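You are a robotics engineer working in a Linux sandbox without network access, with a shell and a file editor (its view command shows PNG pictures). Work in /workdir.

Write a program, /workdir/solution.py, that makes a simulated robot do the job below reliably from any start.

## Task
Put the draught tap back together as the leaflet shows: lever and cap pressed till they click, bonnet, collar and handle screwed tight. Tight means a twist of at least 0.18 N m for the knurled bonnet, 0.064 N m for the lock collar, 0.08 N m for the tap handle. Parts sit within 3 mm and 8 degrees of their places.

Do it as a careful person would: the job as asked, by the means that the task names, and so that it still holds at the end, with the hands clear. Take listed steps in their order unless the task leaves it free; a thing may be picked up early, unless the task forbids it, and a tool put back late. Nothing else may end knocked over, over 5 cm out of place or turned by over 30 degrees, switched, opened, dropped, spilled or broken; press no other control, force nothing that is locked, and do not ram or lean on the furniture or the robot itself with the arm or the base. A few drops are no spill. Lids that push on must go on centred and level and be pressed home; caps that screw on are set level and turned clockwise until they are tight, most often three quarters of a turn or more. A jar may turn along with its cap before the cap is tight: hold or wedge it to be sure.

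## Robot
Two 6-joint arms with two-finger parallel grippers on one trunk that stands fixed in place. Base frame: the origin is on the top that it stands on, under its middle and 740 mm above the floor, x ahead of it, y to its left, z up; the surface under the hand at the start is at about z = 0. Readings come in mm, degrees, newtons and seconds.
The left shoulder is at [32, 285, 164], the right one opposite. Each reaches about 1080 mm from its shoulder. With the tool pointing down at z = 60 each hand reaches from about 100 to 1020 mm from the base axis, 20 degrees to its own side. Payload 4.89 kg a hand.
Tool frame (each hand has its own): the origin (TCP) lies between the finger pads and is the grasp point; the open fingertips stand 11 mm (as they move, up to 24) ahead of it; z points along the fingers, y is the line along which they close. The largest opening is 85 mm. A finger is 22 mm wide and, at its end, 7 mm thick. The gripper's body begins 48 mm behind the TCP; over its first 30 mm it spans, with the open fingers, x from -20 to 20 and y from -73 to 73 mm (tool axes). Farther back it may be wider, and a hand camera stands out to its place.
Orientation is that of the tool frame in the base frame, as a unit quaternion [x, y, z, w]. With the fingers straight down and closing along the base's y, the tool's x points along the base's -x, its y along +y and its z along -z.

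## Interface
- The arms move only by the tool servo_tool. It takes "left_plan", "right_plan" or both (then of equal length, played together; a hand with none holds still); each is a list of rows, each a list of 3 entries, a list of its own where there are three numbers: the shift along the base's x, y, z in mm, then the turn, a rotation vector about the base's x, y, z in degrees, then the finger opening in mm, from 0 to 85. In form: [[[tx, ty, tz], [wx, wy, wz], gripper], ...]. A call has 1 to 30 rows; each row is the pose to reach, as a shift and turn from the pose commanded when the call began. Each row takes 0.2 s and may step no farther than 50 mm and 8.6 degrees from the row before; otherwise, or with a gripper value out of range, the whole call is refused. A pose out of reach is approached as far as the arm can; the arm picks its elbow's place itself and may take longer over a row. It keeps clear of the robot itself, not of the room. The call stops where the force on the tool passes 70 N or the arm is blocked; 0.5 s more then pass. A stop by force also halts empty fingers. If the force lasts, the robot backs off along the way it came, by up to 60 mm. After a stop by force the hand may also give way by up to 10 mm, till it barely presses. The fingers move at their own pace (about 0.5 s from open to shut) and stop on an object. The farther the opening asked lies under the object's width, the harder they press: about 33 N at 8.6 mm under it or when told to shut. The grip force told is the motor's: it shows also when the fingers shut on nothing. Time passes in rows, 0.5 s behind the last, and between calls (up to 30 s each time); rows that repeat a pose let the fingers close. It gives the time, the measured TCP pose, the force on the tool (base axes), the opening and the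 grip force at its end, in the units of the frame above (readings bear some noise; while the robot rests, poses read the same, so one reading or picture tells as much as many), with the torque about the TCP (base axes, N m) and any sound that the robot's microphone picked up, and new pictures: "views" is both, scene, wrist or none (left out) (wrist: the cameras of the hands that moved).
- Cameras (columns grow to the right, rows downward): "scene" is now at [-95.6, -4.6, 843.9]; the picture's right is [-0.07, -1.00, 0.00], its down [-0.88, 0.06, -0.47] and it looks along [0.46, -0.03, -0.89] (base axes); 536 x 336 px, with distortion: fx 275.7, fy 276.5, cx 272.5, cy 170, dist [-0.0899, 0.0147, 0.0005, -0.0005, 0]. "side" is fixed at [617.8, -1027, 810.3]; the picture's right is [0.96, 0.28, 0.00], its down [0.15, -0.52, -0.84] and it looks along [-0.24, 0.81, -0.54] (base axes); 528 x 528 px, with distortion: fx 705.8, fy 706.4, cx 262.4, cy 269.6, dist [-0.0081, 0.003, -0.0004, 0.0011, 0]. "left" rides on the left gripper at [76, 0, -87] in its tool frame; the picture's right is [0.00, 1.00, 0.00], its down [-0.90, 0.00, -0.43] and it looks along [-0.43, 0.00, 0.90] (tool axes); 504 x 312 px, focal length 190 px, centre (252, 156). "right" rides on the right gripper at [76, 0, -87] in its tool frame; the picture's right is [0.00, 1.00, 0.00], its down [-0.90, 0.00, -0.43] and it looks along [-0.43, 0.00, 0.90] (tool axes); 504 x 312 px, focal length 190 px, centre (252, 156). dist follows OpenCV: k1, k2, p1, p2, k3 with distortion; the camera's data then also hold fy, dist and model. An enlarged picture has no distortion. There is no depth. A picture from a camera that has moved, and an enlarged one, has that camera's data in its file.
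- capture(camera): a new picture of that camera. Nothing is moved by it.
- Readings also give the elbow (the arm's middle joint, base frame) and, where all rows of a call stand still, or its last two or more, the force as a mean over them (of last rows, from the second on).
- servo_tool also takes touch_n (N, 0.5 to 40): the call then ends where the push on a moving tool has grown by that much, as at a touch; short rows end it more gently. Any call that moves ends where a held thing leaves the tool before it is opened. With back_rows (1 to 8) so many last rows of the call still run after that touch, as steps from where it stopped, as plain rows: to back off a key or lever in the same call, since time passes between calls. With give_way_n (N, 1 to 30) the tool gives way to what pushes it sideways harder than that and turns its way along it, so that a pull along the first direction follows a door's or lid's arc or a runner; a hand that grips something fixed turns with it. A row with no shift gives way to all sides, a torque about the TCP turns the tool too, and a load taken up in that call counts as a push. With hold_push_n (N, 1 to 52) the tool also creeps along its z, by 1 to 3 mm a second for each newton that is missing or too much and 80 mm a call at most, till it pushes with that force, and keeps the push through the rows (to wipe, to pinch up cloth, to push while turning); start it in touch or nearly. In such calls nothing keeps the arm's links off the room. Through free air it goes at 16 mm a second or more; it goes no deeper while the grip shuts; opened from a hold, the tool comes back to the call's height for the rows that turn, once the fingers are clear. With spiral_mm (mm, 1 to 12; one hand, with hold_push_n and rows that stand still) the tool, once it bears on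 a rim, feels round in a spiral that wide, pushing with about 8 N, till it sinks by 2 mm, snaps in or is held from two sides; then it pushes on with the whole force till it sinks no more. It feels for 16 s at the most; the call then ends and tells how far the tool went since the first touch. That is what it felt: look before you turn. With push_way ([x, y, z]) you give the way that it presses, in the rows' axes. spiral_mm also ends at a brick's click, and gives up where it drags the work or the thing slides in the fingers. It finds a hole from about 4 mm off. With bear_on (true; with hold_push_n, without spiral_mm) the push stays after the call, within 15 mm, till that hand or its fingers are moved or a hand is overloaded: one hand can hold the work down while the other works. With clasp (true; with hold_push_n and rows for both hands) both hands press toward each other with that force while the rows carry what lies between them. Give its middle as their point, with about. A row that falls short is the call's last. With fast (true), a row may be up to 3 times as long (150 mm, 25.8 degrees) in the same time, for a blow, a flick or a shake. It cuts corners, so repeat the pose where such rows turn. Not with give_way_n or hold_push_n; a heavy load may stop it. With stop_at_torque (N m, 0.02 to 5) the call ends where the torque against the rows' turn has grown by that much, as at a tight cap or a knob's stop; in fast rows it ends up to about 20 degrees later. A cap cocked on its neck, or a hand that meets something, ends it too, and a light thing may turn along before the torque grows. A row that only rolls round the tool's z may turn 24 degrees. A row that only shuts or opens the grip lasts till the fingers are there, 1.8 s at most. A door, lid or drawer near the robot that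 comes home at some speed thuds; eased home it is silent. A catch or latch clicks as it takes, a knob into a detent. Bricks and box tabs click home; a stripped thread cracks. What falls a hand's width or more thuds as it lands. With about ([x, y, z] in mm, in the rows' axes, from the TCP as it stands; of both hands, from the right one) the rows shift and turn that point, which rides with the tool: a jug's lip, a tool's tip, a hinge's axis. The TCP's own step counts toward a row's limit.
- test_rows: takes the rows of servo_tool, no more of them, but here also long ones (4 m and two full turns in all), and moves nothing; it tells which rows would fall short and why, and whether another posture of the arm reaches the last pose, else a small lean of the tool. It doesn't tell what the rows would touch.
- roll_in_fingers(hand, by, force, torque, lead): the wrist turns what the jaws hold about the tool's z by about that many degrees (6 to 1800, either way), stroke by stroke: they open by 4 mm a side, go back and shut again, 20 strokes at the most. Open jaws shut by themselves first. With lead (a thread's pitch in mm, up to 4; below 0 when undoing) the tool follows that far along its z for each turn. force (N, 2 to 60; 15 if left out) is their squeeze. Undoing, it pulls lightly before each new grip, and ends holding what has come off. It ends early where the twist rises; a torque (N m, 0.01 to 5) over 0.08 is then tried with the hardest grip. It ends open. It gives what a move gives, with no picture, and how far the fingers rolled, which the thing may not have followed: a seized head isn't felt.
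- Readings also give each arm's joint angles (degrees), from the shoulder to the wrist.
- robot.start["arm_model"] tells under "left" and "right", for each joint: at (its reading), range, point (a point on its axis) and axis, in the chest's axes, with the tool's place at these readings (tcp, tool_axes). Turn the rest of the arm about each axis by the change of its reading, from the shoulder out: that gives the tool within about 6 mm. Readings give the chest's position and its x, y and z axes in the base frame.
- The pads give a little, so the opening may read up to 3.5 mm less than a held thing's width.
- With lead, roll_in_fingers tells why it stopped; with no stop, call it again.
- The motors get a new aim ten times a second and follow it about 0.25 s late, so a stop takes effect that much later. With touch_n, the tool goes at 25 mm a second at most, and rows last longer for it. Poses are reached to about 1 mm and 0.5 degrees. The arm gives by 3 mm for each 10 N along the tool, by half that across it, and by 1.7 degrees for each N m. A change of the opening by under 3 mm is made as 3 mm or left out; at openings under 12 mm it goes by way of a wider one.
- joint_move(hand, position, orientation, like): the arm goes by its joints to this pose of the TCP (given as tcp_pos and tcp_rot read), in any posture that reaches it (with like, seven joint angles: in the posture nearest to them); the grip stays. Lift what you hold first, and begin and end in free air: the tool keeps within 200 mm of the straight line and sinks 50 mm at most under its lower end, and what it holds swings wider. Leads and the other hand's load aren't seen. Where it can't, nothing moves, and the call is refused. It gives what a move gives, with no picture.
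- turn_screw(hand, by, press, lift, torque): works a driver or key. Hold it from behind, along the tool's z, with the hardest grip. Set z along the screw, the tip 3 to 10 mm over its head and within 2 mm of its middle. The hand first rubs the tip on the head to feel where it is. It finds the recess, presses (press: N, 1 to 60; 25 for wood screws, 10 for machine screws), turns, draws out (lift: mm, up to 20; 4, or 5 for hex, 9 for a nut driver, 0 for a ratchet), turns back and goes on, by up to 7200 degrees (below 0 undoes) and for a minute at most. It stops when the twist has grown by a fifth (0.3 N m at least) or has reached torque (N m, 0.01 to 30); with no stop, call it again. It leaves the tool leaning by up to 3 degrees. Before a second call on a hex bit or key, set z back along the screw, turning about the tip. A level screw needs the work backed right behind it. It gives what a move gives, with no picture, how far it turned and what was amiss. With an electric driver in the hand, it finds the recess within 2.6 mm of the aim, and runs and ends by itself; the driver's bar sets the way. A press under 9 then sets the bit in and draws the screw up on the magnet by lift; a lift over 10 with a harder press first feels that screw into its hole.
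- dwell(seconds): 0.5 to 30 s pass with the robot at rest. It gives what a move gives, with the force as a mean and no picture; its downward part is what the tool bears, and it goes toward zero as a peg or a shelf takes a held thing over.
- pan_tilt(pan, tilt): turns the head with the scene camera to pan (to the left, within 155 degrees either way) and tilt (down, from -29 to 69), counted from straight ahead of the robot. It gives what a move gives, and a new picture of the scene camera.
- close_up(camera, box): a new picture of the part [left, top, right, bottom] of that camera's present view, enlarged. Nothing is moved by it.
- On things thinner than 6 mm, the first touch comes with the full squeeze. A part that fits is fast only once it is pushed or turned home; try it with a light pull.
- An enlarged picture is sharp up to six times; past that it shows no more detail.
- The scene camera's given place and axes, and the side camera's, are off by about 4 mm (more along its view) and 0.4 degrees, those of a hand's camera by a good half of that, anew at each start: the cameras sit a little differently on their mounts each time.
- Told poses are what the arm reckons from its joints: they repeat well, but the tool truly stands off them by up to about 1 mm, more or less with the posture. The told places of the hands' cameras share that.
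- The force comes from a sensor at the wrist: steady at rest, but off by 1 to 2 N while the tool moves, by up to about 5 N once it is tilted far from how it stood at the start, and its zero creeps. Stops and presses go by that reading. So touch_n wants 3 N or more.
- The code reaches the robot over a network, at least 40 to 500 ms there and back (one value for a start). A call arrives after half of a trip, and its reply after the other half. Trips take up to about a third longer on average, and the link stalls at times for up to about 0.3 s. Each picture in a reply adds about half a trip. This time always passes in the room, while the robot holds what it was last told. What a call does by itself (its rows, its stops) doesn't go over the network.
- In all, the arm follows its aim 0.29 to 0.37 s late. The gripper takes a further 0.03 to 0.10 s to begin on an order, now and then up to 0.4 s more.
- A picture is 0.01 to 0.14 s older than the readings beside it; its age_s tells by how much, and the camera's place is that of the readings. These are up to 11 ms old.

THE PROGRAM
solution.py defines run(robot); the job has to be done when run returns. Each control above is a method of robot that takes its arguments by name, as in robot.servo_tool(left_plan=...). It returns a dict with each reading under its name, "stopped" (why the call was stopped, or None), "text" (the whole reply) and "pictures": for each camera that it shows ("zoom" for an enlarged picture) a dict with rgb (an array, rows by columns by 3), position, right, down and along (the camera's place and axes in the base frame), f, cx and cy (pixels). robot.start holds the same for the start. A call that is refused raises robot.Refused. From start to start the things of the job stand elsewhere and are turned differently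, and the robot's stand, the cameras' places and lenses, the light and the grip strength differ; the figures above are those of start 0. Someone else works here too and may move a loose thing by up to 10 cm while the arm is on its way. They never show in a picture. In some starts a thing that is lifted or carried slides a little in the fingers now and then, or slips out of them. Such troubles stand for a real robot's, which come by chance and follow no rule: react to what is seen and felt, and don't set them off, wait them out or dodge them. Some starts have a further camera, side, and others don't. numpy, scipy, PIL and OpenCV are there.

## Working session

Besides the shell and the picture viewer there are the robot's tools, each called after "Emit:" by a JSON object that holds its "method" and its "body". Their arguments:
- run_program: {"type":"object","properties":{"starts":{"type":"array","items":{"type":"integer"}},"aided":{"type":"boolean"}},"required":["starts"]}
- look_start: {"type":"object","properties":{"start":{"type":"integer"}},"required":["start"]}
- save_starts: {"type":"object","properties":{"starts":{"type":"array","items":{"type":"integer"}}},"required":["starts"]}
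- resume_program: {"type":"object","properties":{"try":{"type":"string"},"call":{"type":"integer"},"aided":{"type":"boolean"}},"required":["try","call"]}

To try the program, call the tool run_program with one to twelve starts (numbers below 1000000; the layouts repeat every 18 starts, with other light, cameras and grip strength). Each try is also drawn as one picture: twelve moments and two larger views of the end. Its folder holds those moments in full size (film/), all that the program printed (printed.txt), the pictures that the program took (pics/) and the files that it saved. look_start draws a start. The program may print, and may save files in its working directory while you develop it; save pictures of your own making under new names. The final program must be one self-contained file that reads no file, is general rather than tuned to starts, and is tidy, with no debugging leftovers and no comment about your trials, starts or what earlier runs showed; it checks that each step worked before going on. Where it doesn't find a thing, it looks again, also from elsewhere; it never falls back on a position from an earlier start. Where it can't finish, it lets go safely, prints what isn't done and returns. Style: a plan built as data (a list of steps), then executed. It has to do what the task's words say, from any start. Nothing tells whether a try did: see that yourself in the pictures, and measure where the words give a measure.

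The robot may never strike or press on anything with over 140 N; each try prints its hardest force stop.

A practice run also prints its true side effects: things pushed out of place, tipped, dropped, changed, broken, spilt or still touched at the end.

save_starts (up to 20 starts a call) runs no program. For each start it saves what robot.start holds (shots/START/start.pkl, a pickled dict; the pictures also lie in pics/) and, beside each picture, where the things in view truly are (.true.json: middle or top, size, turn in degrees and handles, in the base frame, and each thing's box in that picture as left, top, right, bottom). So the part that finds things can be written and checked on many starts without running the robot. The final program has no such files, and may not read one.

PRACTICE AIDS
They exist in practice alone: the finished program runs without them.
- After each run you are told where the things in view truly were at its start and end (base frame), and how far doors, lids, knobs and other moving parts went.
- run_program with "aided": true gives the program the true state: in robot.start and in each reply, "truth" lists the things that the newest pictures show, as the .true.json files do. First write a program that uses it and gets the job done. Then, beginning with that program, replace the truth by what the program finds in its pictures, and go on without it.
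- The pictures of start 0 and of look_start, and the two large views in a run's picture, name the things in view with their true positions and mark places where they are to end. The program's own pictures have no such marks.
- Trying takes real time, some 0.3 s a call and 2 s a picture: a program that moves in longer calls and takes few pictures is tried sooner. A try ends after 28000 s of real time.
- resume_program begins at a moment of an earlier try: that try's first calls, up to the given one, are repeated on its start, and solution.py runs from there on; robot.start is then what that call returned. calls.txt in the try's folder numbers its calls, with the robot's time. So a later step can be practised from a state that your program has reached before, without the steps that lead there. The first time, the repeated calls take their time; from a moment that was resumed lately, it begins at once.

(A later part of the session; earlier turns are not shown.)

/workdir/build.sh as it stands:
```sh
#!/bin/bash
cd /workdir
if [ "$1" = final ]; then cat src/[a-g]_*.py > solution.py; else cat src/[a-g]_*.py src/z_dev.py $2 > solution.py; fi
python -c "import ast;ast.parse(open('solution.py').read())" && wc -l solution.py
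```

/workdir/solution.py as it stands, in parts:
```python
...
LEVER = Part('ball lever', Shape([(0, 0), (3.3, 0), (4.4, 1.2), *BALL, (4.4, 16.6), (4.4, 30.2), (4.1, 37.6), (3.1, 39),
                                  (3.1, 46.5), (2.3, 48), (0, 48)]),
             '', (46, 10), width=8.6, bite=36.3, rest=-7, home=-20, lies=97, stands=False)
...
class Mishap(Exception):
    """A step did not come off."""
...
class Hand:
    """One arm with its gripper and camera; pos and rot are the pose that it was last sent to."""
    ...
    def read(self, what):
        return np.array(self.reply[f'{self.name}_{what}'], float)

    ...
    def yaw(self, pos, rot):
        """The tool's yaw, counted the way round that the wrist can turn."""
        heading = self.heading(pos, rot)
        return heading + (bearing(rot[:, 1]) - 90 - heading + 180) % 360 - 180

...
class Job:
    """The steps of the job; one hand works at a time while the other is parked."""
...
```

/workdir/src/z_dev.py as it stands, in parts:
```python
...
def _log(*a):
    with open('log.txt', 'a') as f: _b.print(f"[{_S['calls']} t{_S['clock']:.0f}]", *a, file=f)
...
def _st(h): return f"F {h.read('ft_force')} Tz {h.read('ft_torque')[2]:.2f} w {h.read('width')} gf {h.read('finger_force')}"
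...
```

```bash
cd /workdir && cat src/g_job.py
```

```text
# ---------------------------------------------------------------- the job

TORQUE_NOISE = .02

# Where a hand's camera looks down, so as to cover all of the table within reach.
SEARCHED = [(170, 290), (170, -290), (120, 0), (20, 150), (20, -150), (400, 280), (400, -280), (280, 0),
            (260, 460), (260, -460), (580, 440), (580, -440)]


@dataclass
class Option:
    """A pose that a hand might go to."""
    cost: float
    hand: Hand
    pos: np.ndarray
    rot: np.ndarray
    gap: float


def lean_in_hand(axis):
    """The pitch of the tool at which a part with this axis in the tool's frame is upright."""
    return np.degrees(np.arctan2(axis[0], -axis[2]))


def handlings(part, axis):
    """How often a part that is held with this axis must be put down before it can be fitted."""
    lean = 90 if abs(axis[1]) > .7 else abs(lean_in_hand(axis))
    return int(lean > 50) if not part.stands else int(np.searchsorted([8, 55, 140], lean))


def grips(part, pose, hands):
    """The ways to take a part, the pads a little above what it rests on."""
    foot, ways = pose.base[2] + part.lowest(pose.axis), []

    def astride(yaws, pitches, high, asides=(0,)):
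        for yaw, pitch, aside in product(yaws, pitches, asides):
            point = pose.at(part.middle) * [1, 1, 0] + UP * (foot + high)
            ahead = 6 * np.sign(pitch) - pitch / 13 + aside
            ways.append((yaw, pitch, point + ahead * turn(z=yaw)[:, 0], 5 * abs(aside)))

    if abs(pose.axis[2]) > .7:
        astride(range(0, 360, 15), (0,), part.bite, (0, 4, -4, 7, -7))
        pitches = (15, -15, 30, -30) if pose.axis[2] > 0 else (45, -45)
        astride(range(0, 360, 15), pitches, part.bite if part is HANDLE else 1.2)
    else:
        along, pitches = bearing(pose.axis) + np.array([0, 180]), (0, 15, -15, 30, -30, 45, 52) + (-45,) * part.stands
        for yaw, pitch, spare in product(along, pitches, (0, 4, 8, 11) if part.middle > 20 else (0,)):
            point = pose.at(spare + (max(part.bite, 11.5) if abs(pitch) >= 45 else max(part.middle, part.bite - 6)))
            ways.append((yaw, pitch, np.r_[point[:2], max(foot + 1.2, point[2] - part.width / 2)], 5 * spare))
        if not part.stands:
            astride(along + 90, (0,), 2.3, (0, 3, -3, 6, -6))
            astride(along + 90, (15, -15), 2)
        elif part.middle < 20:
            astride(along + 90, (0, 15, -15, 30, -30), 11)
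    options = []
    for yaw, pitch, point, extra in ways:
        rot = aim(yaw, pitch)
        span = part.span(pose.axis @ rot)
        cost = 1000 * handlings(part, pose.axis @ rot) + abs(pitch) + extra + span
        pos = point - rot @ [-11 * np.sign(pitch), 0, fingertip(span)]
        x, _, z = (pose.at(BALL_AT) - pos) @ rot
        to_ball = np.hypot(max(abs(x) - 11, 0), max(z - fingertip(span), 0))
        if part is not LEVER or span > 2 * BALL_RADIUS or to_ball > BALL_RADIUS:
            options += [Option(cost + 20 * (9 - play), hand, pos, rot, span + play)
                        for hand in hands for play in (9, 4)]
    return options


class Job:
    """The steps of the job; one hand works at a time while the other is parked."""

    def __init__(self, robot):
        self.robot, self.room = robot, Room()
        self.hands = {name: Hand(robot, name, self.room) for name in ('left', 'right')}
        self.hand, self.top, self.left_at, self.left_way = self.hands['right'], 0., None, 0 * UP

    # ---- getting about

    def rank(self, options, but=None):
        """The options that a hand can come straight down to, cheapest first."""
        solids, ranked = self.room.solids(but), []
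        for hand, gap in dict.fromkeys((option.hand, option.gap) for option in options):
            own = [option for option in options if option.hand is hand and option.gap == gap]
            for option, room in zip(own, hand.shafts([(option.pos, option.rot) for option in own], gap, solids)):
                swing = abs(hand.yaw(option.pos, option.rot) - hand.yaw(hand.pos, hand.rot))
                effort = swing / 20 + 10 * (hand is not self.hand) + np.linalg.norm(option.pos - hand.shoulder) / 10
                if room > .3:
                    ranked.append((option.cost + effort + 8 * max(0, 12 - room), option))
        return [option for _, option in sorted(ranked, key=lambda pair: pair[0])]

    def go_to(self, options, over=0., but=None, suits=lambda option: True):
        """Brings a hand to, or over, the best option that it has a way to; None if there is none."""
        refused = []
        for option in self.rank(options, but):
            hand = option.hand
            if refused.count(hand) >= 12 or not suits(option):
                continue
            if hand is not self.hand:
                self.hand.park()
                self.hand = hand
            if not hand.part:
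                hand.opening = option.gap
            route = hand.route(option.pos + UP * over, option.rot, [(option.pos, option.rot)])
            if route:
                hand.follow(route)
                return option
            refused.append(hand)
        return None

    def look_down(self, point, half, hands=None):
        """A hand camera's picture, from nearly straight above, of what is within half of a point."""
        solids, options = self.room.solids(point), []
        for hand, yaw, rise in product(hands or self.hands.values(), range(0, 360, 20), (0, 45, 90, 150)):
            height, rot = np.clip(3.2 * half, 170, 380) + rise, aim(yaw)
            eye = point + UP * height + rot[:, 0] * max(.08 * height, half - .22 * height)
            hidden = not self.room.in_sight(eye, point, solids)
            options.append(Option(rise / 3 + 100 * hidden, hand, eye - rot @ hand.camera, rot, 30))
        with suppress(Mishap):
            option = self.go_to(options)
            return option and option.hand.look(point, half)

    # ---- getting to know the table

    def survey(self, pan=0):
        """Maps the table with the head's camera."""
        self.clear_off()
        whole = View(self.robot.pan_tilt(pan=pan, tilt=69)['pictures']['scene'])
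        uv = whole.project([(x, y, 0) for x in (-90, 740) for y in (-600, 600)]).clip(0, whole.rgb.shape[1::-1])
        low, span = uv.min(0), np.ptp(uv, axis=0)
        boxes = [np.r_[low + span * corner, low + span * np.add(corner, .53)] for corner in product((0, .47), repeat=2)]
        tiles = [self.robot.close_up(camera='scene', box=[int(v) for v in box])['pictures']['zoom'] for box in boxes]
        self.room.take_in(Map([View(tile) for tile in tiles]))

    def scan(self, spot):
        """Maps a piece of the table with a hand's camera."""
        view = self.look_down(spot * [1, 1, 0], 150)
        if view:
            self.room.take_in(Map([view]))

    def find_tap(self):
        for pan in (0, 25, -25):
            self.survey(pan)
            if len(self.room.places) == len(FIXTURES):
                break
        if 'tap' not in self.room.places:
            raise Mishap('the tap is nowhere to be seen')

    def measure_neck(self, name):
        """Finds the tap's neck as one hand reckons it, and how that hand's camera sits on its mount."""
        hand, neck = self.hands[name], self.room.places['tap'][0] + UP * RIM

        def sight(view, reach):
            poses = [Pose(neck + unit(view.eye - neck) * d, UP) for d in range(-8, 9, 4)]
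            return match(view, NECK, poses, reach, .2)[0]

        def solve(views, fits, leeway):
            def miss(x):
                errors = [(View(view.pic, x[:6]).project(neck + x[6:]) - view.project(fit.base)) / view.f * 150
                          for view, fit in zip(views, fits) if fit.score > FAIR]
                return np.r_[np.ravel(errors) / .1, x / [3, 3, 5, .4, .4, .4, 20, 20, leeway]]
            x = least_squares(miss, np.zeros(9), loss='soft_l1').x
            return x[:6], neck + x[6:]

        for reach in (28, 60):
            view = self.look_down(neck, reach + 14, [hand])
            seen = view and sight(view, reach)
            if seen and seen.score > GOOD:
                break
        else:
            raise Mishap(f"the {name} hand's camera does not show the tap's neck")
        neck, views = view.onto(seen.base, neck), [view]
        for yaw, height in ((-140, 130), (-140, 40), (-45, 40), (45, 40), (140, 40)):
            hand.opening, pos = 40, neck + UP * height
            hand.follow(self.way(pos, aim(hand.heading(pos, aim(0)) + yaw)))
            views.append(hand.look(neck, 24))
        fits = [refine([view], NECK, sight(view, 9), (3, 3, 3, .1, .1, .1)) for view in views]
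        hand.mount, neck = solve(views, fits, 1)

        hand.opening = 0
        hand.go([(neck + UP * (fingertip(0) + 7) + 7 * hand.rot[:, 0], hand.rot)], 4)
        if hand.shift(-12 * UP, .8, touch_n=4):
            neck[2] = hand.pos[2] - fingertip(0)
        hand.shift(20 * UP)
        views = [View(view.pic, hand.mount) for view in views]
        fits = [refine([view], NECK, Pose(neck, UP), (1, 1, 1, .1, .1, .1)) for view in views]
        hand.mount, hand.neck = solve(views, fits, .1)
        if sum(fit.score > FAIR for fit in fits) < 4:
            raise Mishap(f"the {name} hand's pictures of the neck do not agree")
        self.room.align(hand.neck)

    def way(self, pos, rot):
        route = self.hand.route(pos, rot)
        if not route:
            raise Mishap(f'the {self.hand.name} arm has no clear way')
        return route

    # ---- fetching a part

    def spots(self, part):
        """Spots where a part may be, and how far from them; looks about as it runs out of them."""
        tap, yaw = self.room.places['tap']
        areas = [tap + turn(z=yaw) @ [110, 0, 0], None, *(np.array([x, y, 0.]) for x, y in SEARCHED), None]
        plates = [self.room.fixture(name)[0].middle for name in ('board', 'tap') if name in self.room.places]
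        tried = []
        if self.left_at is not None:
            tried.append(self.left_at)
            areas.insert(0, self.left_at)
            yield self.left_at, 28
        while True:
            fresh = [blob for blob in self.room.blobs if all(np.linalg.norm(blob.spot - spot) > 12 for spot in tried)]
            blob = max(fresh, key=lambda b: b.likeness(part), default=None)
            if blob and (blob.likeness(part) > .2 or not areas):
                tried.append(blob.spot)
                areas[:0] = [blob.spot] * bool(areas)
                yield blob.spot, 28
            elif plates and len(areas) <= len(SEARCHED) + len(plates) + 1:
                yield plates.pop(0), 62
            elif not areas:
                return
            elif areas[0] is None:
                areas.pop(0)
                self.survey()
            else:
                self.scan(areas.pop(0))

    def fetch(self, part):
        """Finds a part and lifts it; where that fails it looks again, and after a few times elsewhere."""
        for spot, reach in self.spots(part):
            shunned = []
            for _ in range(4):
                floor = self.room.floor(spot)
                view = self.look_down(floor + UP * max(spot[2], 9), reach + max(part.middle, 15))
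                if not view:
                    break
                view.hide(self.room.fixture('tap')[1:] + self.room.stack)
                pose = pick_out(view, part, floor, reach)
                if not pose or mistaken(view, part, pose):
                    break
                if pose.axis @ self.left_way < -.5 and (not part.sided or part is SEAT and abs(pose.axis[2]) < .7):
                    pose = pose.flipped(part.shape.height)
                spot, reach = pose.at(part.middle), 28
                self.room.note(part, pose)
                try:
                    return self.take(part, view, pose, shunned)
                except Miss as miss:
                    shunned.append(self.hand.rot)
                    print(f'{part.name}: {miss}; looking again')
        raise DeadEnd(f'the {part.name} cannot be found within reach')

    def take(self, part, first, pose, shunned):
        """Lifts a part that was seen in a first view, if possible not from a side that is shunned."""
        middle = pose.at(part.middle)
        floor = max(self.room.floor(point)[2] for point in (middle, pose.at(part.bite)))
        rough = part.resting(np.r_[middle[:2], floor], slant(pose.axis), bearing(pose.axis))
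        options, solids = grips(part, rough, self.hands.values()), self.room.solids(middle)
        over = (part.shape.height - part.bite if pose.axis[2] > .7 else 2 * part.shape.radius) + 12
        for option in options:
            eye = option.pos + UP * over + option.rot @ option.hand.camera
            option.cost += 60 * (not self.room.in_sight(eye, middle, solids))
            option.cost += 150 * sum(option.rot[:, 0] @ rot[:, 0] > .8 for rot in shunned)
        option = self.go_to(options, over, middle)
        if not option:
            raise Miss(f'no hand can get at the {part.name}')
        hand = option.hand
        exact = pin_down(first, hand.look(middle, 8 + max(part.middle, 14)), part, pose, self.room)
        if not exact:
            raise Miss(f'the {part.name} is no longer as it was seen')
        if exact.axis @ pose.axis < 0 and len(shunned) < 8:
            return self.take(part, first, exact, [*shunned, option.rot])
        goal = option.pos + exact.at(part.middle) - rough.at(part.middle)
        option = min(grips(part, exact, [hand]),
                     key=lambda grip: np.linalg.norm(grip.pos - goal) + 50 * np.linalg.norm(grip.rot - option.rot))
        hand.go([(option.pos + UP * (over - 4), option.rot)])
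        if hand.go([(option.pos, option.rot)], 3, touch_n=5) and hand.pos[2] > option.pos[2] + 1.5:
            hand.shift(over * UP)
            raise Miss(f'the fingers met something on their way down to the {part.name}')
        hand.fingers(0)
        held, width = exact.into(*hand.measured()), hand.read('width')
        if not -3.6 < width - part.span(held.axis) < 2.5:
            hand.fingers(option.gap)
            hand.shift(over * UP)
            raise Miss(f'the fingers closed to {width:.0f} mm, not on the {part.name}')
        axis = held.axis if abs(held.axis[1]) > .7 else unit(held.axis * [1, 0, 1])
        hand.part, hand.held = part, Pose(held.at(part.middle) * [1, 0, 1] - part.middle * axis, axis)
        self.room.blobs = [blob for blob in self.room.blobs if not blob.at(middle)]
        hand.shift(25 * UP, 8)

    def check_hold(self):
        """Looks at how the held part now sits in the fingers; tells whether it has left its axis."""
        hand, part = self.hand, self.hand.part
        pos, rot = hand.measured()
        pose = hand.held.out_of(pos, rot)
        fit = in_fingers(hand.look(pose.at(part.middle), 6 + max(part.middle, 14)), part, pose, rot)
        if fit.score < FAIR:
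            return False
        hand.held = fit.into(pos, rot)
        return fit.axis is not pose.axis

    def put_down(self):
        """Puts the held part on a free spot of the table, such that it can be taken in a better way."""
        hand, part, held = self.hand, self.hand.part, self.hand.held
        lean, solids = lean_in_hand(held.axis), self.room.solids()
        pitches = [(lean + s + 180) % 360 - 180 for s in (0, part.lies, -part.lies, 180)[not part.stands:]]
        pitch = next((np.clip(p, -45, 52) for p in pitches if abs(p) < 62 and abs(held.axis[1]) < .7), 0)
        spots = np.array([(x, y, 0.) for x in range(140, 520, 40) for y in range(-320, 321, 40)
                          if np.hypot(x - hand.shoulder[0], abs(y) - abs(hand.shoulder[1])) > 340])
        room = np.min([solid.distance(spots + 8 * UP) for solid in solids], axis=0)
        freest, options = sorted(zip(spots, room), key=lambda s: -min(s[1], 110))[:60], []
        for (spot, free), yaw in product(freest, range(0, 360, 30)):
            rot = aim(yaw, pitch)
            pose = held.out_of(np.zeros(3), rot)
            pads = [(rot @ [x, 0, fingertip(hand.gap)])[2] for x in (11, -11)]
            pos = spot - pose.at(part.middle) * [1, 1, 0] - UP * min(pose.base[2] + part.lowest(pose.axis), *pads)
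            options.append(Option(np.linalg.norm(pos - hand.pos) / 10 - min(free, 110), hand, pos, rot, hand.gap))

        def better(option):
            pose = held.out_of(option.pos, option.rot)
            ways = grips(part, pose, [hand])
            best = min(way.cost for way in ways)
            ways = [(way.pos, way.rot) for way in ways if way.cost < best + 15]
            return hand.clearance(ways, part.width + 9, solids).max() > 5

        option = self.go_to(options, 15, suits=better) or self.go_to(options, 15)
        if not option:
            raise Mishap(f'there is no room to put the {part.name} down')
        hand.go([(option.pos - 8 * UP, option.rot)], 1.5, touch_n=3.5)
        pose = self.let_go(30)
        self.left_at, self.left_way = pose.at(part.middle), pose.axis
        self.room.note(part, pose)

    def let_go(self, rise):
        """Opens the fingers and draws them up; tells where the part was left."""
        hand = self.hand
        pose, gap = hand.held.out_of(hand.pos, hand.rot), hand.gap
        hand.part = hand.held = None
        hand.fingers(gap + 9)
        hand.shift(rise * UP, 10)
        return pose

    # ---- fitting a part

    def height(self):
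        """The held part's base over the neck's rim."""
        return self.hand.held.out_of(*self.hand.measured()).base[2] - self.hand.neck[2]

    def over_neck(self, part):
        """Holds the part upright over the neck, with the wrist wound back if it is to be screwed on."""
        hand = self.hand
        point, options = hand.neck + UP * (self.top + 14), []
        for wound in (160,) if part.tight else range(-150, 151, 15):
            rot = aim(hand.heading(point, aim(0)) + wound)
            rot = Rot.align_vectors([UP], [rot @ hand.held.axis])[0].as_matrix() @ rot
            options.append(Option(0, hand, point - rot @ hand.held.base, rot, hand.gap))
        solids = [solid for solid in self.room.solids() if solid.distance(hand.neck) > 2]

        def roomy(option):
            low = option.pos + UP * (part.home - self.top - 14)
            return part.stands or hand.clearance([(low, option.rot)], part.width, solids)[0] > 3

        if not self.go_to(options, suits=roomy):
            raise Mishap(f'the {part.name} cannot be brought over the tap')

    def set_on(self, part):
        """Lowers the held part till it rests where it belongs, feeling for the way in if it is caught."""
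        hand = self.hand
        hand.heard = ''
        if self.check_hold():
            if handlings(part, hand.held.axis) > (abs(lean_in_hand(hand.held.axis)) < 20):
                raise Mishap(f'the {part.name} has turned in the fingers')
            self.over_neck(part)
        if not hand.shift((part.rest + 2.5 - self.height()) * UP, 2, touch_n=4):
            hand.shift(-13 * UP, .7, touch_n=3.5)
        if self.height() > part.rest + 1.5:
            hand.play([(hand.pos, hand.rot)] * 3, hold_push_n=7, spiral_mm=3, push_way=[0, 0, -1])
        if self.height() > part.rest + 4.5:
            raise Mishap(f'the {part.name} did not go in')

    def press(self, part):
        """Presses the part till it clicks: held by its sides or, if it slides in the fingers, with their tips."""
        hand = self.hand

        def clicks(depth, stride):
            hand.shift(-depth * UP, stride, touch_n=25)
            hand.go([hand.measured()])
            return 'snap' in hand.heard or 'click' in hand.heard

        if hand.part:
            clicked = clicks(self.height() - part.home + 7, 3.5)
            self.let_go(part.shape.height - part.bite + 30)
            if clicked:
                return
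        hand.opening = 0
        top = hand.neck + UP * (part.rest + part.shape.height + fingertip(0))
        hand.go([(top + 8 * UP, aim(hand.yaw(hand.pos, hand.rot)))], 8)
        clicked = clicks(8 + part.rest - part.home + 8, 2)
        hand.shift(25 * UP)
        if not clicked:
            raise Mishap(f'the {part.name} did not click')

    def twist(self, angle, stride, **how):
        """Turns the hand clockwise round the neck, following the thread; tells how far it got and if it was stopped."""
        hand = self.hand
        pos, rot, yaw = hand.pos, hand.rot, hand.yaw(hand.pos, hand.rot)
        angles = np.linspace(0, angle, int(np.ceil(abs(angle) / stride)) + 1)[1:]
        poses = [(hand.neck + turn(z=-a) @ (pos - hand.neck) - UP * max(a, 0) * PITCH / 360, turn(z=-a) @ rot)
                 for a in angles]
        stopped = any(hand.play(poses[i:i + 30], **how) for i in range(0, len(poses), 30))
        return yaw - hand.yaw(hand.pos, hand.rot), stopped

    def regrip(self, part, height):
        """Takes the part on the tap anew, with the hand upright and the wrist wound back."""
        hand = self.hand
        hand.part = None
        hand.fingers(part.width + 9)
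        pos = hand.neck + UP * (height + part.bite + fingertip(part.width))
        yaw = hand.yaw(hand.pos, hand.rot)
        if np.linalg.norm(hand.pos - pos) > .7 or hand.rot[2, 2] > -np.cos(np.radians(.5)):
            hand.go([(pos, aim(yaw))])
        self.twist(yaw - hand.heading(pos, aim(0)) - 160, 23)
        hand.fingers(0)
        hand.part, hand.held = part, Pose(hand.neck + UP * height, UP).into(hand.pos, hand.rot)

    def screw(self, part):
        """Starts the held part on its thread and turns it till it takes well over the twist that counts as tight."""
        hand, limit = self.hand, 1.25 * part.tight + .04
        free = hand.read('ft_force')[2]
        hand.shift(-UP)
        turned, _ = self.twist(320, 8, stop_at_torque=limit)
        hand.shift(3 * UP, 1)
        if hand.read('ft_force')[2] > free - 2.5:
            if not part.sided:
                hand.held = hand.held.flipped(part.shape.height)
            raise Mishap(f"the {part.name}'s thread did not take" + ', so it may be upside down' * (not part.sided))
        hand.shift(-2 * UP)
        stops = taken = 0
        for _ in range(14):
            self.regrip(part, part.home if stops else max(part.home, part.rest - turned * PITCH / 360))
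            angle, stopped = self.twist(320, 4 if stops else 18, stop_at_torque=limit)
            turned, stops = turned + angle, stopped * (stops + 1)
            if stops >= 2:
                taken = max(taken, self.tighten(part))
            if taken > part.tight + TORQUE_NOISE:
                break
        self.let_go(part.shape.height - part.bite + 10)
        if taken < part.tight:
            raise DeadEnd(f'the {part.name} does not come tight')
        print(f'{part.name}: it takes a twist of {taken:.2f} N m')

    def tighten(self, part):
        """Gives the part short strokes, as a weak grip needs many; tells the twist that it takes at rest."""
        self.regrip(part, part.home)
        twists = [0.]
        while len(twists) < 25 and min(twists[-2:]) < part.tight + .05:
            self.twist(12, 4)
            twists.append(self.hand.read('ft_torque')[2])
        return sorted(twists)[-2]

    def drop(self, part):
        """Lets a part that has been set in the neck go."""
        self.let_go(self.top - part.rest + 18)

    def on_tap(self, part, least):
        """The part's base over the neck's rim, as the camera shows it from over the tap; None if it isn't there."""
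        hand = self.hand
        poses = [Pose(hand.neck + UP * z, UP) for z in np.arange(part.home - 3.5, part.rest + 8, 1.5)]
        if part is SEAT:
            view = self.look_down(hand.neck, 20, [hand])
            return part.home if view and match(view, SEAT_BORE, poses, 1, .1)[0].score > GOOD else None
        pos = hand.neck + UP * (max(self.top, part.rest + part.shape.height) + 35)
        hand.opening = part.width + 9
        hand.follow(self.way(pos, aim(hand.yaw(hand.pos, hand.rot))))
        view = hand.look(hand.neck + UP * (part.home + part.middle + 3), 11 + max(part.middle, 14))
        fits = [refine([view], part.shape, pose, (.15, .15, 2, .3, .3, .3)) for pose in poses]
        fit = max(fits, key=lambda fit: fit.score)
        return fit.base[2] - hand.neck[2] if fit.score > least else None

    def fit(self, part, drive):
        """Fetches a part, sets it on, drives it home and looks at it there, mending whatever goes wrong on the way."""
        brought = driven = False
        self.left_at, self.left_way, setbacks = None, 0 * UP, []
        for _ in range(16):
            try:
                if self.hand.part:
                    self.put_down()
                    brought = False
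                height = self.on_tap(part, FAIR if driven else GOOD) if brought else None
                if height is None:
                    brought = driven = False
                    self.fetch(part)
                    if handlings(part, self.hand.held.axis):
                        continue
                    self.over_neck(part)
                    brought = True
                    self.set_on(part)
                elif height < part.home + 3 and (driven or drive == 'drop'):
                    self.top = max(self.top, part.home + part.shape.height)
                    self.room.stack = [Solid(self.hand.neck + UP * self.top / 2, (0, 0, self.top / 2), 13)]
                    return
                elif height > part.rest + 3:
                    self.regrip(part, height)
                    self.over_neck(part)
                    self.set_on(part)
                elif drive == 'screw':
                    self.regrip(part, height)
                getattr(self, drive)(part)
                driven = True
            except Slip:
                self.left_at, self.left_way = self.hand.pos * [1, 1, 0], 0 * UP
                brought = brought or np.hypot(*(self.left_at - self.hand.neck)[:2]) < 60
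                print(f'{part.name}: it slipped out of the fingers; looking for it')
            except Mishap as mishap:
                setbacks.append(str(mishap))
                if isinstance(mishap, DeadEnd) or setbacks.count(str(mishap)) > 3:
                    raise
                print(f'{part.name}: {mishap}; trying again')
        raise Mishap(f'the {part.name} is not in its place')

    def clear_off(self):
        for hand in sorted(self.hands.values(), key=lambda h: h is not self.hand):
            hand.park()

    def give_up(self):
        """Puts down what is held and moves the hands away, as far as that can be done."""
        for action in [self.put_down] * bool(self.hand.part) + [self.clear_off]:
            with suppress(Mishap, self.robot.Refused):
                action()


PLAN = [
    ('find the tap', 'find_tap', ()),
    ('measure the neck with the left hand', 'measure_neck', ('left',)),
    ('measure the neck with the right hand', 'measure_neck', ('right',)),
    ('drop in the ball seat', 'fit', (SEAT, 'drop')),
    ('press in the ball lever', 'fit', (LEVER, 'press')),
    ('put on the bearing cup', 'fit', (CUP, 'drop')),
    ('screw on the bonnet', 'fit', (BONNET, 'screw')),
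    ('screw on the lock collar', 'fit', (COLLAR, 'screw')),
    ('screw on the handle', 'fit', (HANDLE, 'screw')),
    ('press on the cap', 'fit', (CAP, 'press')),
    ('move the hands clear', 'clear_off', ()),
]


def run(robot):
    job = Job(robot)
    for i, (words, action, arguments) in enumerate(PLAN):
        try:
            getattr(job, action)(*arguments)
        except Exception as trouble:
            print(f'Stopped: {trouble}. Not done: {"; ".join(step[0] for step in PLAN[i:])}.')
            job.give_up()
            return
        print(f'Done: {words}.')
```

```bash
cd /workdir && ls runs/050_start201 runs/050_start201/film; cat runs/050_start201/printed.txt; cut -c1-260 runs/050_start201/calls.txt | sed -n 1,200p | tail -90; cat src/z_dev.py
```

```text
runs/050_start201:
calls.txt
film
film.png
pics
printed.txt
solution.py

runs/050_start201/film:
00_0s.png
01_22s.png
02_55s.png
03_81s.png
04_107s.png
05_140s.png
06_186s.png
07_235s.png
08_293s.png
09_366s.png
10_462s.png
11_531s.png
Done: find the tap.
Done: measure the neck with the left hand.
Done: measure the neck with the right hand.
Done: drop in the ball seat.
ball lever: it slipped out of the fingers; looking for it
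ball lever: the left arm was held up on its way; looking again
ball lever: the left arm was held up on its way; looking again
ball lever: the left arm was held up on its way; looking again
ball lever: the left arm was held up on its way; looking again
ball lever: the left arm was held up on its way; looking again
ball lever: the left arm was held up on its way; looking again
ball lever: the left arm was held up on its way; looking again
ball lever: the left arm was held up on its way; looking again
Stopped: the ball lever cannot be found within reach. Not done: press in the ball lever; put on the bearing cup; screw on the bonnet; screw on the lock collar; screw on the handle; press on the cap; move the hands clear.
111 193.5 s servo_tool
112 195.3 s servo_tool
113 195.7 s test_rows
114 198.7 s servo_tool
115 201.8 s servo_tool
116 202.0 s close_up
117 206.2 s test_rows
118 209.2 s servo_tool
119 212.1 s servo_tool
120 214.7 s servo_tool
121 215.0 s test_rows
122 218.1 s servo_tool
123 221.2 s servo_tool
124 221.4 s close_up
125 223.3 s test_rows
126 226.3 s servo_tool
127 229.2 s servo_tool
128 231.9 s servo_tool
129 232.2 s test_rows
130 235.3 s servo_tool
131 238.3 s servo_tool
132 238.5 s close_up
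133 242.2 s test_rows
134 245.2 s servo_tool
135 248.1 s servo_tool
136 250.7 s servo_tool
137 251.0 s test_rows
138 254.0 s servo_tool
139 257.1 s servo_tool
140 257.3 s close_up
141 261.4 s test_rows
142 264.4 s servo_tool
143 267.3 s servo_tool
144 270.5 s servo_tool
145 270.8 s test_rows
146 274.1 s servo_tool
147 277.2 s servo_tool
148 277.4 s close_up
149 281.3 s test_rows
150 284.4 s servo_tool
151 287.2 s servo_tool
152 289.8 s servo_tool
153 290.1 s test_rows
154 293.1 s servo_tool
155 296.2 s servo_tool
156 296.4 s close_up
157 300.3 s test_rows
158 303.4 s servo_tool
159 306.2 s servo_tool
160 308.8 s servo_tool
161 309.1 s test_rows
162 312.2 s servo_tool
163 315.3 s servo_tool
164 315.5 s close_up
165 319.3 s test_rows
166 322.4 s servo_tool
167 325.2 s servo_tool
168 327.9 s servo_tool
169 328.2 s test_rows
170 331.8 s servo_tool
171 332.1 s close_up
172 332.7 s test_rows
173 334.4 s servo_tool
174 334.6 s close_up
175 335.3 s test_rows
176 338.9 s servo_tool
177 339.2 s test_rows
178 343.8 s servo_tool
179 344.0 s close_up
180 346.1 s test_rows
181 350.6 s servo_tool
182 350.8 s test_rows
183 354.7 s servo_tool
184 354.9 s close_up
185 355.6 s test_rows
186 359.4 s servo_tool
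187 359.6 s close_up
188 361.4 s test_rows
189 365.8 s servo_tool
190 367.0 s pan_tilt
191 367.4 s close_up
192 367.7 s close_up
193 368.0 s close_up
194 368.3 s close_up
195 369.2 s test_rows
196 372.9 s servo_tool
197 373.1 s close_up
198 373.8 s test_rows
199 377.4 s servo_tool
200 377.7 s test_rows


# ================= development only
import time as _time
np.set_printoptions(precision=2, suppress=True, linewidth=200)
_n = [0]; _S = {}
def _overlay(v, shape, pose, size=260):
    P, T = shape.edges(pose.base, pose.axis, v.eye, gap=1.2)
    uv = v.project(P); lo, hi = uv.min(0), uv.max(0); c = (lo + hi) / 2; half = (hi - lo).max() * .7; k = size / 2 / half
    A = np.array([[k, 0, size / 2 - k * (c[0] - .5)], [0, k, size / 2 - k * (c[1] - .5)]])
    im = cv2.warpAffine((255 * (v.rgb[:, :, ::-1] / 255.) ** .6).astype(np.uint8), A, (size, size), flags=cv2.INTER_CUBIC)
    for q in (uv - c) * k + size / 2: cv2.circle(im, (int(q[0] * 8), int(q[1] * 8)), 6, (0, 0, 255), -1, cv2.LINE_AA, 3)
    return im
def _save(tag, v, shape, pose):
    _n[0] += 1
    im = _overlay(v, shape, pose) if pose else cv2.resize(v.rgb[:, :, ::-1], (260, 161))
    cv2.putText(im, f'{pose.score:.2f}' if pose else 'none', (2, im.shape[0] - 5), 0, .5, (0, 255, 0), 1)
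    cv2.imwrite(f'o{_n[0]:02d}_{tag}.png', im)
def _p(pose, part=None):
    return f'mid {pose.at(part.middle if part else 0)} slant {slant(pose.axis):.1f} yaw {bearing(pose.axis):.0f} score {pose.score:.2f}' if pose else 'None'
import builtins as _b
def _log(*a):
    with open('log.txt', 'a') as f: _b.print(f"[{_S['calls']} t{_S['clock']:.0f}]", *a, file=f)
def print(s):
    _log('>>', s)
    if not s.startswith('Done') and 'takes a twist' not in s or 'clear' in s: _b.print(s[:110])
def _wrap(name, after):
    f = globals()[name]
    def g(*a):
        r = f(*a); after(r, *a); return r
    globals()[name] = g
def _a1(r, view, part, spot, reach): _log('pick_out', part.name, spot, reach, _p(r, part)); _save('pick', view, part.shape, r)
def _a2(r, first, second, part, pose, room): _log('pin_down', _p(r, part)); _save('pin', second, part.shape, r)
def _a3(r, view, part, pose, rot):
    _log('in_fingers shift', (r.at(part.middle) - pose.at(part.middle)) @ rot, 'lean %.1f' % (lean_in_hand(r.axis @ rot) - lean_in_hand(pose.axis @ rot)), 'score %.2f' % r.score); _save('hold', view, part.shape, r)
_wrap('pick_out', _a1); _wrap('pin_down', _a2); _wrap('in_fingers', _a3)
def _method(cls, name, after):
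    f = getattr(cls, name)
    def g(self, *a, **k):
        r = f(self, *a, **k); after(self, r, *a, **k); return r
    setattr(cls, name, g)
def _st(h): return f"F {h.read('ft_force')} Tz {h.read('ft_torque')[2]:.2f} w {h.read('width')} gf {h.read('finger_force')}"
_method(Job, 'measure_neck', lambda s, r, n: _log('neck', n, s.hand.neck, 'mount', s.hand.mount))
_method(Job, 'survey', lambda s, r, *a: _log('survey', {k: (v[0][:2], v[1]) for k, v in s.room.places.items()}, len(s.room.blobs)))
_method(Job, 'scan', lambda s, r, spot: _log('scan', spot, len(s.room.blobs)))
_method(Job, 'take', lambda s, r, *a: _log('took', s.hand.name, 'yaw %.0f' % s.hand.yaw(s.hand.pos, s.hand.rot), 'lean %.0f' % lean_in_hand(s.hand.held.axis), s.hand.held.base, _st(s.hand)))
_method(Job, 'put_down', lambda s, r: _log('put down', s.hand.pos))
_method(Job, 'set_on', lambda s, r, p: _log('set on %.2f (rest %.1f)' % (s.height(), p.rest), 'off', (s.hand.held.out_of(*s.hand.measured()).base - s.hand.neck)[:2], _st(s.hand)))
def _sh(h, r, by, *a, **k):
    if k.get('touch_n') == 25 and not h.part: _log('  toppress', r, 'tip %.1f' % (h.measured()[0][2] - 24 - h.neck[2]), h.heard, _st(h))
    if k.get('touch_n') and h.part and h.neck is not None: _log('  push', k['touch_n'], r, 'h %.2f' % (h.held.out_of(*h.measured()).base[2] - h.neck[2]), h.heard, _st(h))
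_method(Hand, 'shift', _sh)
def _truth(part):
    for t in _S.get('truth') or []:
        if t['name'].endswith(part.name) or t['name'] == 'handle cap' and part is CAP: return np.array(t['centre'], float), t['tilt'], t['yaw']
def _ch(s, r):
    t = _truth(s.hand.part)
    if t: _log('   true-est', (t[0] - s.hand.held.out_of(*s.hand.measured()).at(s.hand.part.middle)) @ s.hand.rot, 'tilt', t[1])
_method(Job, 'check_hold', _ch)
_method(Job, 'twist', lambda s, r, a, st, **k: a > 12 and s.hand.part and _log('  twist %.0f' % r[0], r[1], 'h %.1f' % s.height(), _st(s.hand), '' if 'torque' in (s.hand.reply['stopped'] or 'torque') else s.hand.reply['stopped']))
_refine = refine
def refine(views, shape, *a):
    r = _refine(views, shape, *a); _S.setdefault('fits', []).append((views[-1], shape, r)); return r
_tw = Job.twist
def _tw2(s, a, st, **k):
    r = _tw(s, a, st, **k)
    if a == 12: _S.setdefault('tz', []).append(float(s.hand.read('ft_torque')[2]))
    return r
Job.twist = _tw2
_method(Job, 'tighten', lambda s, r, p: _log('  tighten', np.array(_S.pop('tz'))))
def _on(s, r, part, least):
    if part is SEAT: return _log('on_tap seat', r, _truth(part))
    v, sh, fit = max([f for f in _S['fits'] if f[0] is _S['fits'][-1][0]], key=lambda f: f[2].score)
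    _log('on_tap', r and round(r - part.home, 2), 'true', _truth(part), 'score %.2f' % fit.score, 'off', (fit.base - s.hand.neck)[:2], 'slant %.1f' % slant(fit.axis)); _save('tap', v, sh, fit)
_method(Job, 'on_tap', _on)
class _Spy:
    def __init__(s, robot): s.r = robot; s.start = robot.start; s.Refused = robot.Refused; _S.update(calls=0, clock=0)
    def __getattr__(s, name):
        def g(**k):
            r = getattr(s.r, name)(**k); _S['calls'] += 1; _S['truth'] = r.get('truth'); _S['clock'] = r.get('clock', _S['clock'])
            odd = [l for l in r['text'].splitlines() if any(w in l for w in ('heard', 'out of reach', 'fall short', 'left the', 'slip', 'spiral'))]
            if r.get('stopped') and 'touch_n' not in k and 'stop_at_torque' not in k: odd.append(r['stopped'])
            if odd: _log('   !', name, ' | '.join(odd)[:260])
            return r
        return g
_run = run
def run(robot):
    t = _time.time(); _run(_Spy(robot)); _log('real %.0f s, cpu %.0f s' % (_time.time() - t, _time.process_time()))
```

```bash
cd /workdir && mkdir -p keep && cp solution.py keep/final_v1.py && cp -r src keep/src_v1 && cat > x_trace.py <<'E'


_play = Hand.play
def _play2(h, poses, **how):
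    p0 = h.pos.copy()
    try:
        r = _play(h, poses, **how)
    finally:
        if _S.get('trace'):
            _log('     play', len(poses), how, 'to', poses[-1][0], 'got', h.read('tcp_pos') - poses[-1][0], _st(h), 'T', h.read('ft_torque'), '|', h.reply['stopped'])
    return r
Hand.play = _play2
_fit = Job.fit
def _fit2(s, part, drive):
    _S['trace'] = part is LEVER
    _fit(s, part, drive)
    if part is LEVER: raise Mishap('end of test')
Job.fit = _fit2
_goto = Job.go_to
def _goto2(s, options, *a, **k):
    r = _goto(s, options, *a, **k)
    if r and _S.get('trace'): _log('   option', r.hand.name, 'cost %.0f gap %.1f' % (r.cost, r.gap), r.pos, 'yaw %.0f' % r.hand.yaw(r.pos, r.rot), 'z', r.rot[:, 2])
    return r
Job.go_to = _goto2
E
./build.sh dev x_trace.py
```

```text
1566 solution.py
```

View /workdir/runs/050_start201/film.png

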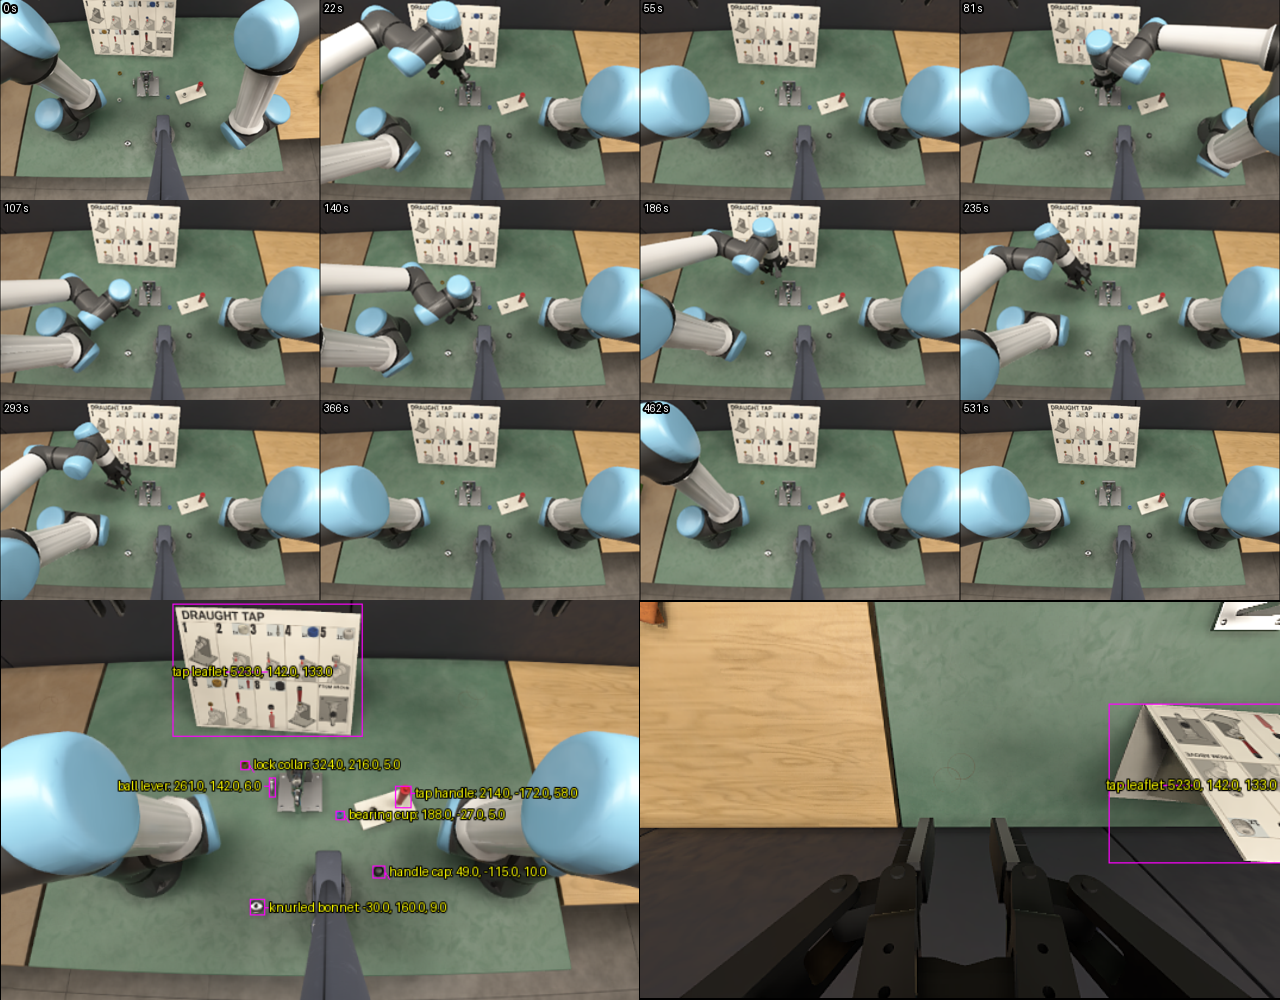

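Emit:
{"method": "run_program", "body": {"starts": [201,129,147], "aided": true}}

```text
start 201: the program ran to its end; ended at 340 s after 199 calls; force stops 1, the hardest at 70 N; side effects: none; picture: runs/051_start201/film.png
truly, at the start (base frame, mm): ball seat middle [179.0, 209.0, 5.0], turned 141.0 degrees; bearing cup middle [188.0, -27.0, 5.0], turned -35.0 degrees; ball lever middle [264.0, 142.0, 6.0], turned -87.0 degrees; knurled bonnet middle [-30.0, 160.0, 9.0], turned 137.0 degrees; lock collar middle [324.0, 216.0, 5.0], turned -63.0 degrees; tap handle middle [214.0, -172.0, 58.0], turned -72.0 degrees; handle cap middle [49.0, -115.0, 10.0], turned -50.0 degrees; tap leaflet middle [523.0, 142.0, 133.0], turned -94.0 degrees
truly, at the end (base frame, mm): ball seat middle [225.0, 70.0, 103.0], turned 54.0 degrees; bearing cup middle [188.0, -27.0, 5.0], turned -35.0 degrees; ball lever middle [225.0, 70.0, 123.0], turned 42.0 degrees; knurled bonnet middle [-30.0, 160.0, 9.0], turned 137.0 degrees; lock collar middle [324.0, 216.0, 5.0], turned -63.0 degrees; tap handle middle [214.0, -172.0, 58.0], turned -72.0 degrees; handle cap middle [49.0, -115.0, 10.0], turned -50.0 degrees; tap leaflet middle [523.0, 142.0, 133.0], turned -94.0 degrees
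ball lever: it slipped out of the fingers; looking for it
ball lever: it slipped out of the fingers; looking for it
Stopped: end of test. Not done: press in the ball lever; put on the bearing cup; screw on the bonnet; screw on

start 129: the program ran to its end; ended at 228 s after 139 calls; force stops 1, the hardest at 70 N; side effects: none; picture: runs/051_start129/film.png
truly, at the start (base frame, mm): ball seat middle [179.0, 209.0, 5.0], turned 141.0 degrees; bearing cup middle [188.0, -27.0, 5.0], turned -35.0 degrees; ball lever middle [264.0, 142.0, 6.0], turned -87.0 degrees; knurled bonnet middle [-30.0, 160.0, 9.0], turned 137.0 degrees; lock collar middle [324.0, 216.0, 5.0], turned -63.0 degrees; tap handle middle [214.0, -172.0, 58.0], turned -72.0 degrees; handle cap middle [49.0, -115.0, 10.0], turned -50.0 degrees; tap leaflet middle [523.0, 142.0, 133.0], turned -94.0 degrees
truly, at the end (base frame, mm): ball seat middle [225.0, 70.0, 103.0], turned 53.0 degrees; bearing cup middle [188.0, -27.0, 5.0], turned -35.0 degrees; ball lever middle [225.0, 70.0, 123.0], turned 60.0 degrees; knurled bonnet middle [-30.0, 160.0, 9.0], turned 137.0 degrees; lock collar middle [324.0, 216.0, 5.0], turned -63.0 degrees; tap handle middle [214.0, -172.0, 58.0], turned -72.0 degrees; handle cap middle [49.0, -115.0, 10.0], turned -50.0 degrees; tap leaflet middle [523.0, 142.0, 133.0], turned -94.0 degrees
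Stopped: end of test. Not done: press in the ball lever; put on the bearing cup; screw on the bonnet; screw on

start 147: the program ran to its end; ended at 280 s after 135 calls; force stops 0; side effects: none; picture: runs/051_start147/film.png
truly, at the start (base frame, mm): ball seat middle [179.0, 209.0, 5.0], turned 141.0 degrees; bearing cup middle [188.0, -27.0, 5.0], turned -35.0 degrees; ball lever middle [264.0, 142.0, 6.0], turned -87.0 degrees; knurled bonnet middle [-30.0, 160.0, 9.0], turned 137.0 degrees; lock collar middle [324.0, 216.0, 5.0], turned -63.0 degrees; tap handle middle [214.0, -172.0, 58.0], turned -72.0 degrees; handle cap middle [49.0, -115.0, 10.0], turned -50.0 degrees; tap leaflet middle [524.0, 142.0, 133.0], turned -94.0 degrees
truly, at the end (base frame, mm): ball seat middle [225.0, 70.0, 103.0], turned 114.0 degrees; bearing cup middle [188.0, -27.0, 5.0], turned -35.0 degrees; ball lever middle [225.0, 70.0, 123.0], turned 41.0 degrees; knurled bonnet middle [-30.0, 160.0, 9.0], turned 137.0 degrees; lock collar middle [324.0, 216.0, 5.0], turned -63.0 degrees; tap handle middle [214.0, -172.0, 58.0], turned -72.0 degrees; handle cap middle [49.0, -115.0, 10.0], turned -50.0 degrees; tap leaflet middle [524.0, 142.0, 133.0], turned -94.0 degrees
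Stopped: end of test. Not done: press in the ball lever; put on the bearing cup; screw on the bonnet; screw on
```

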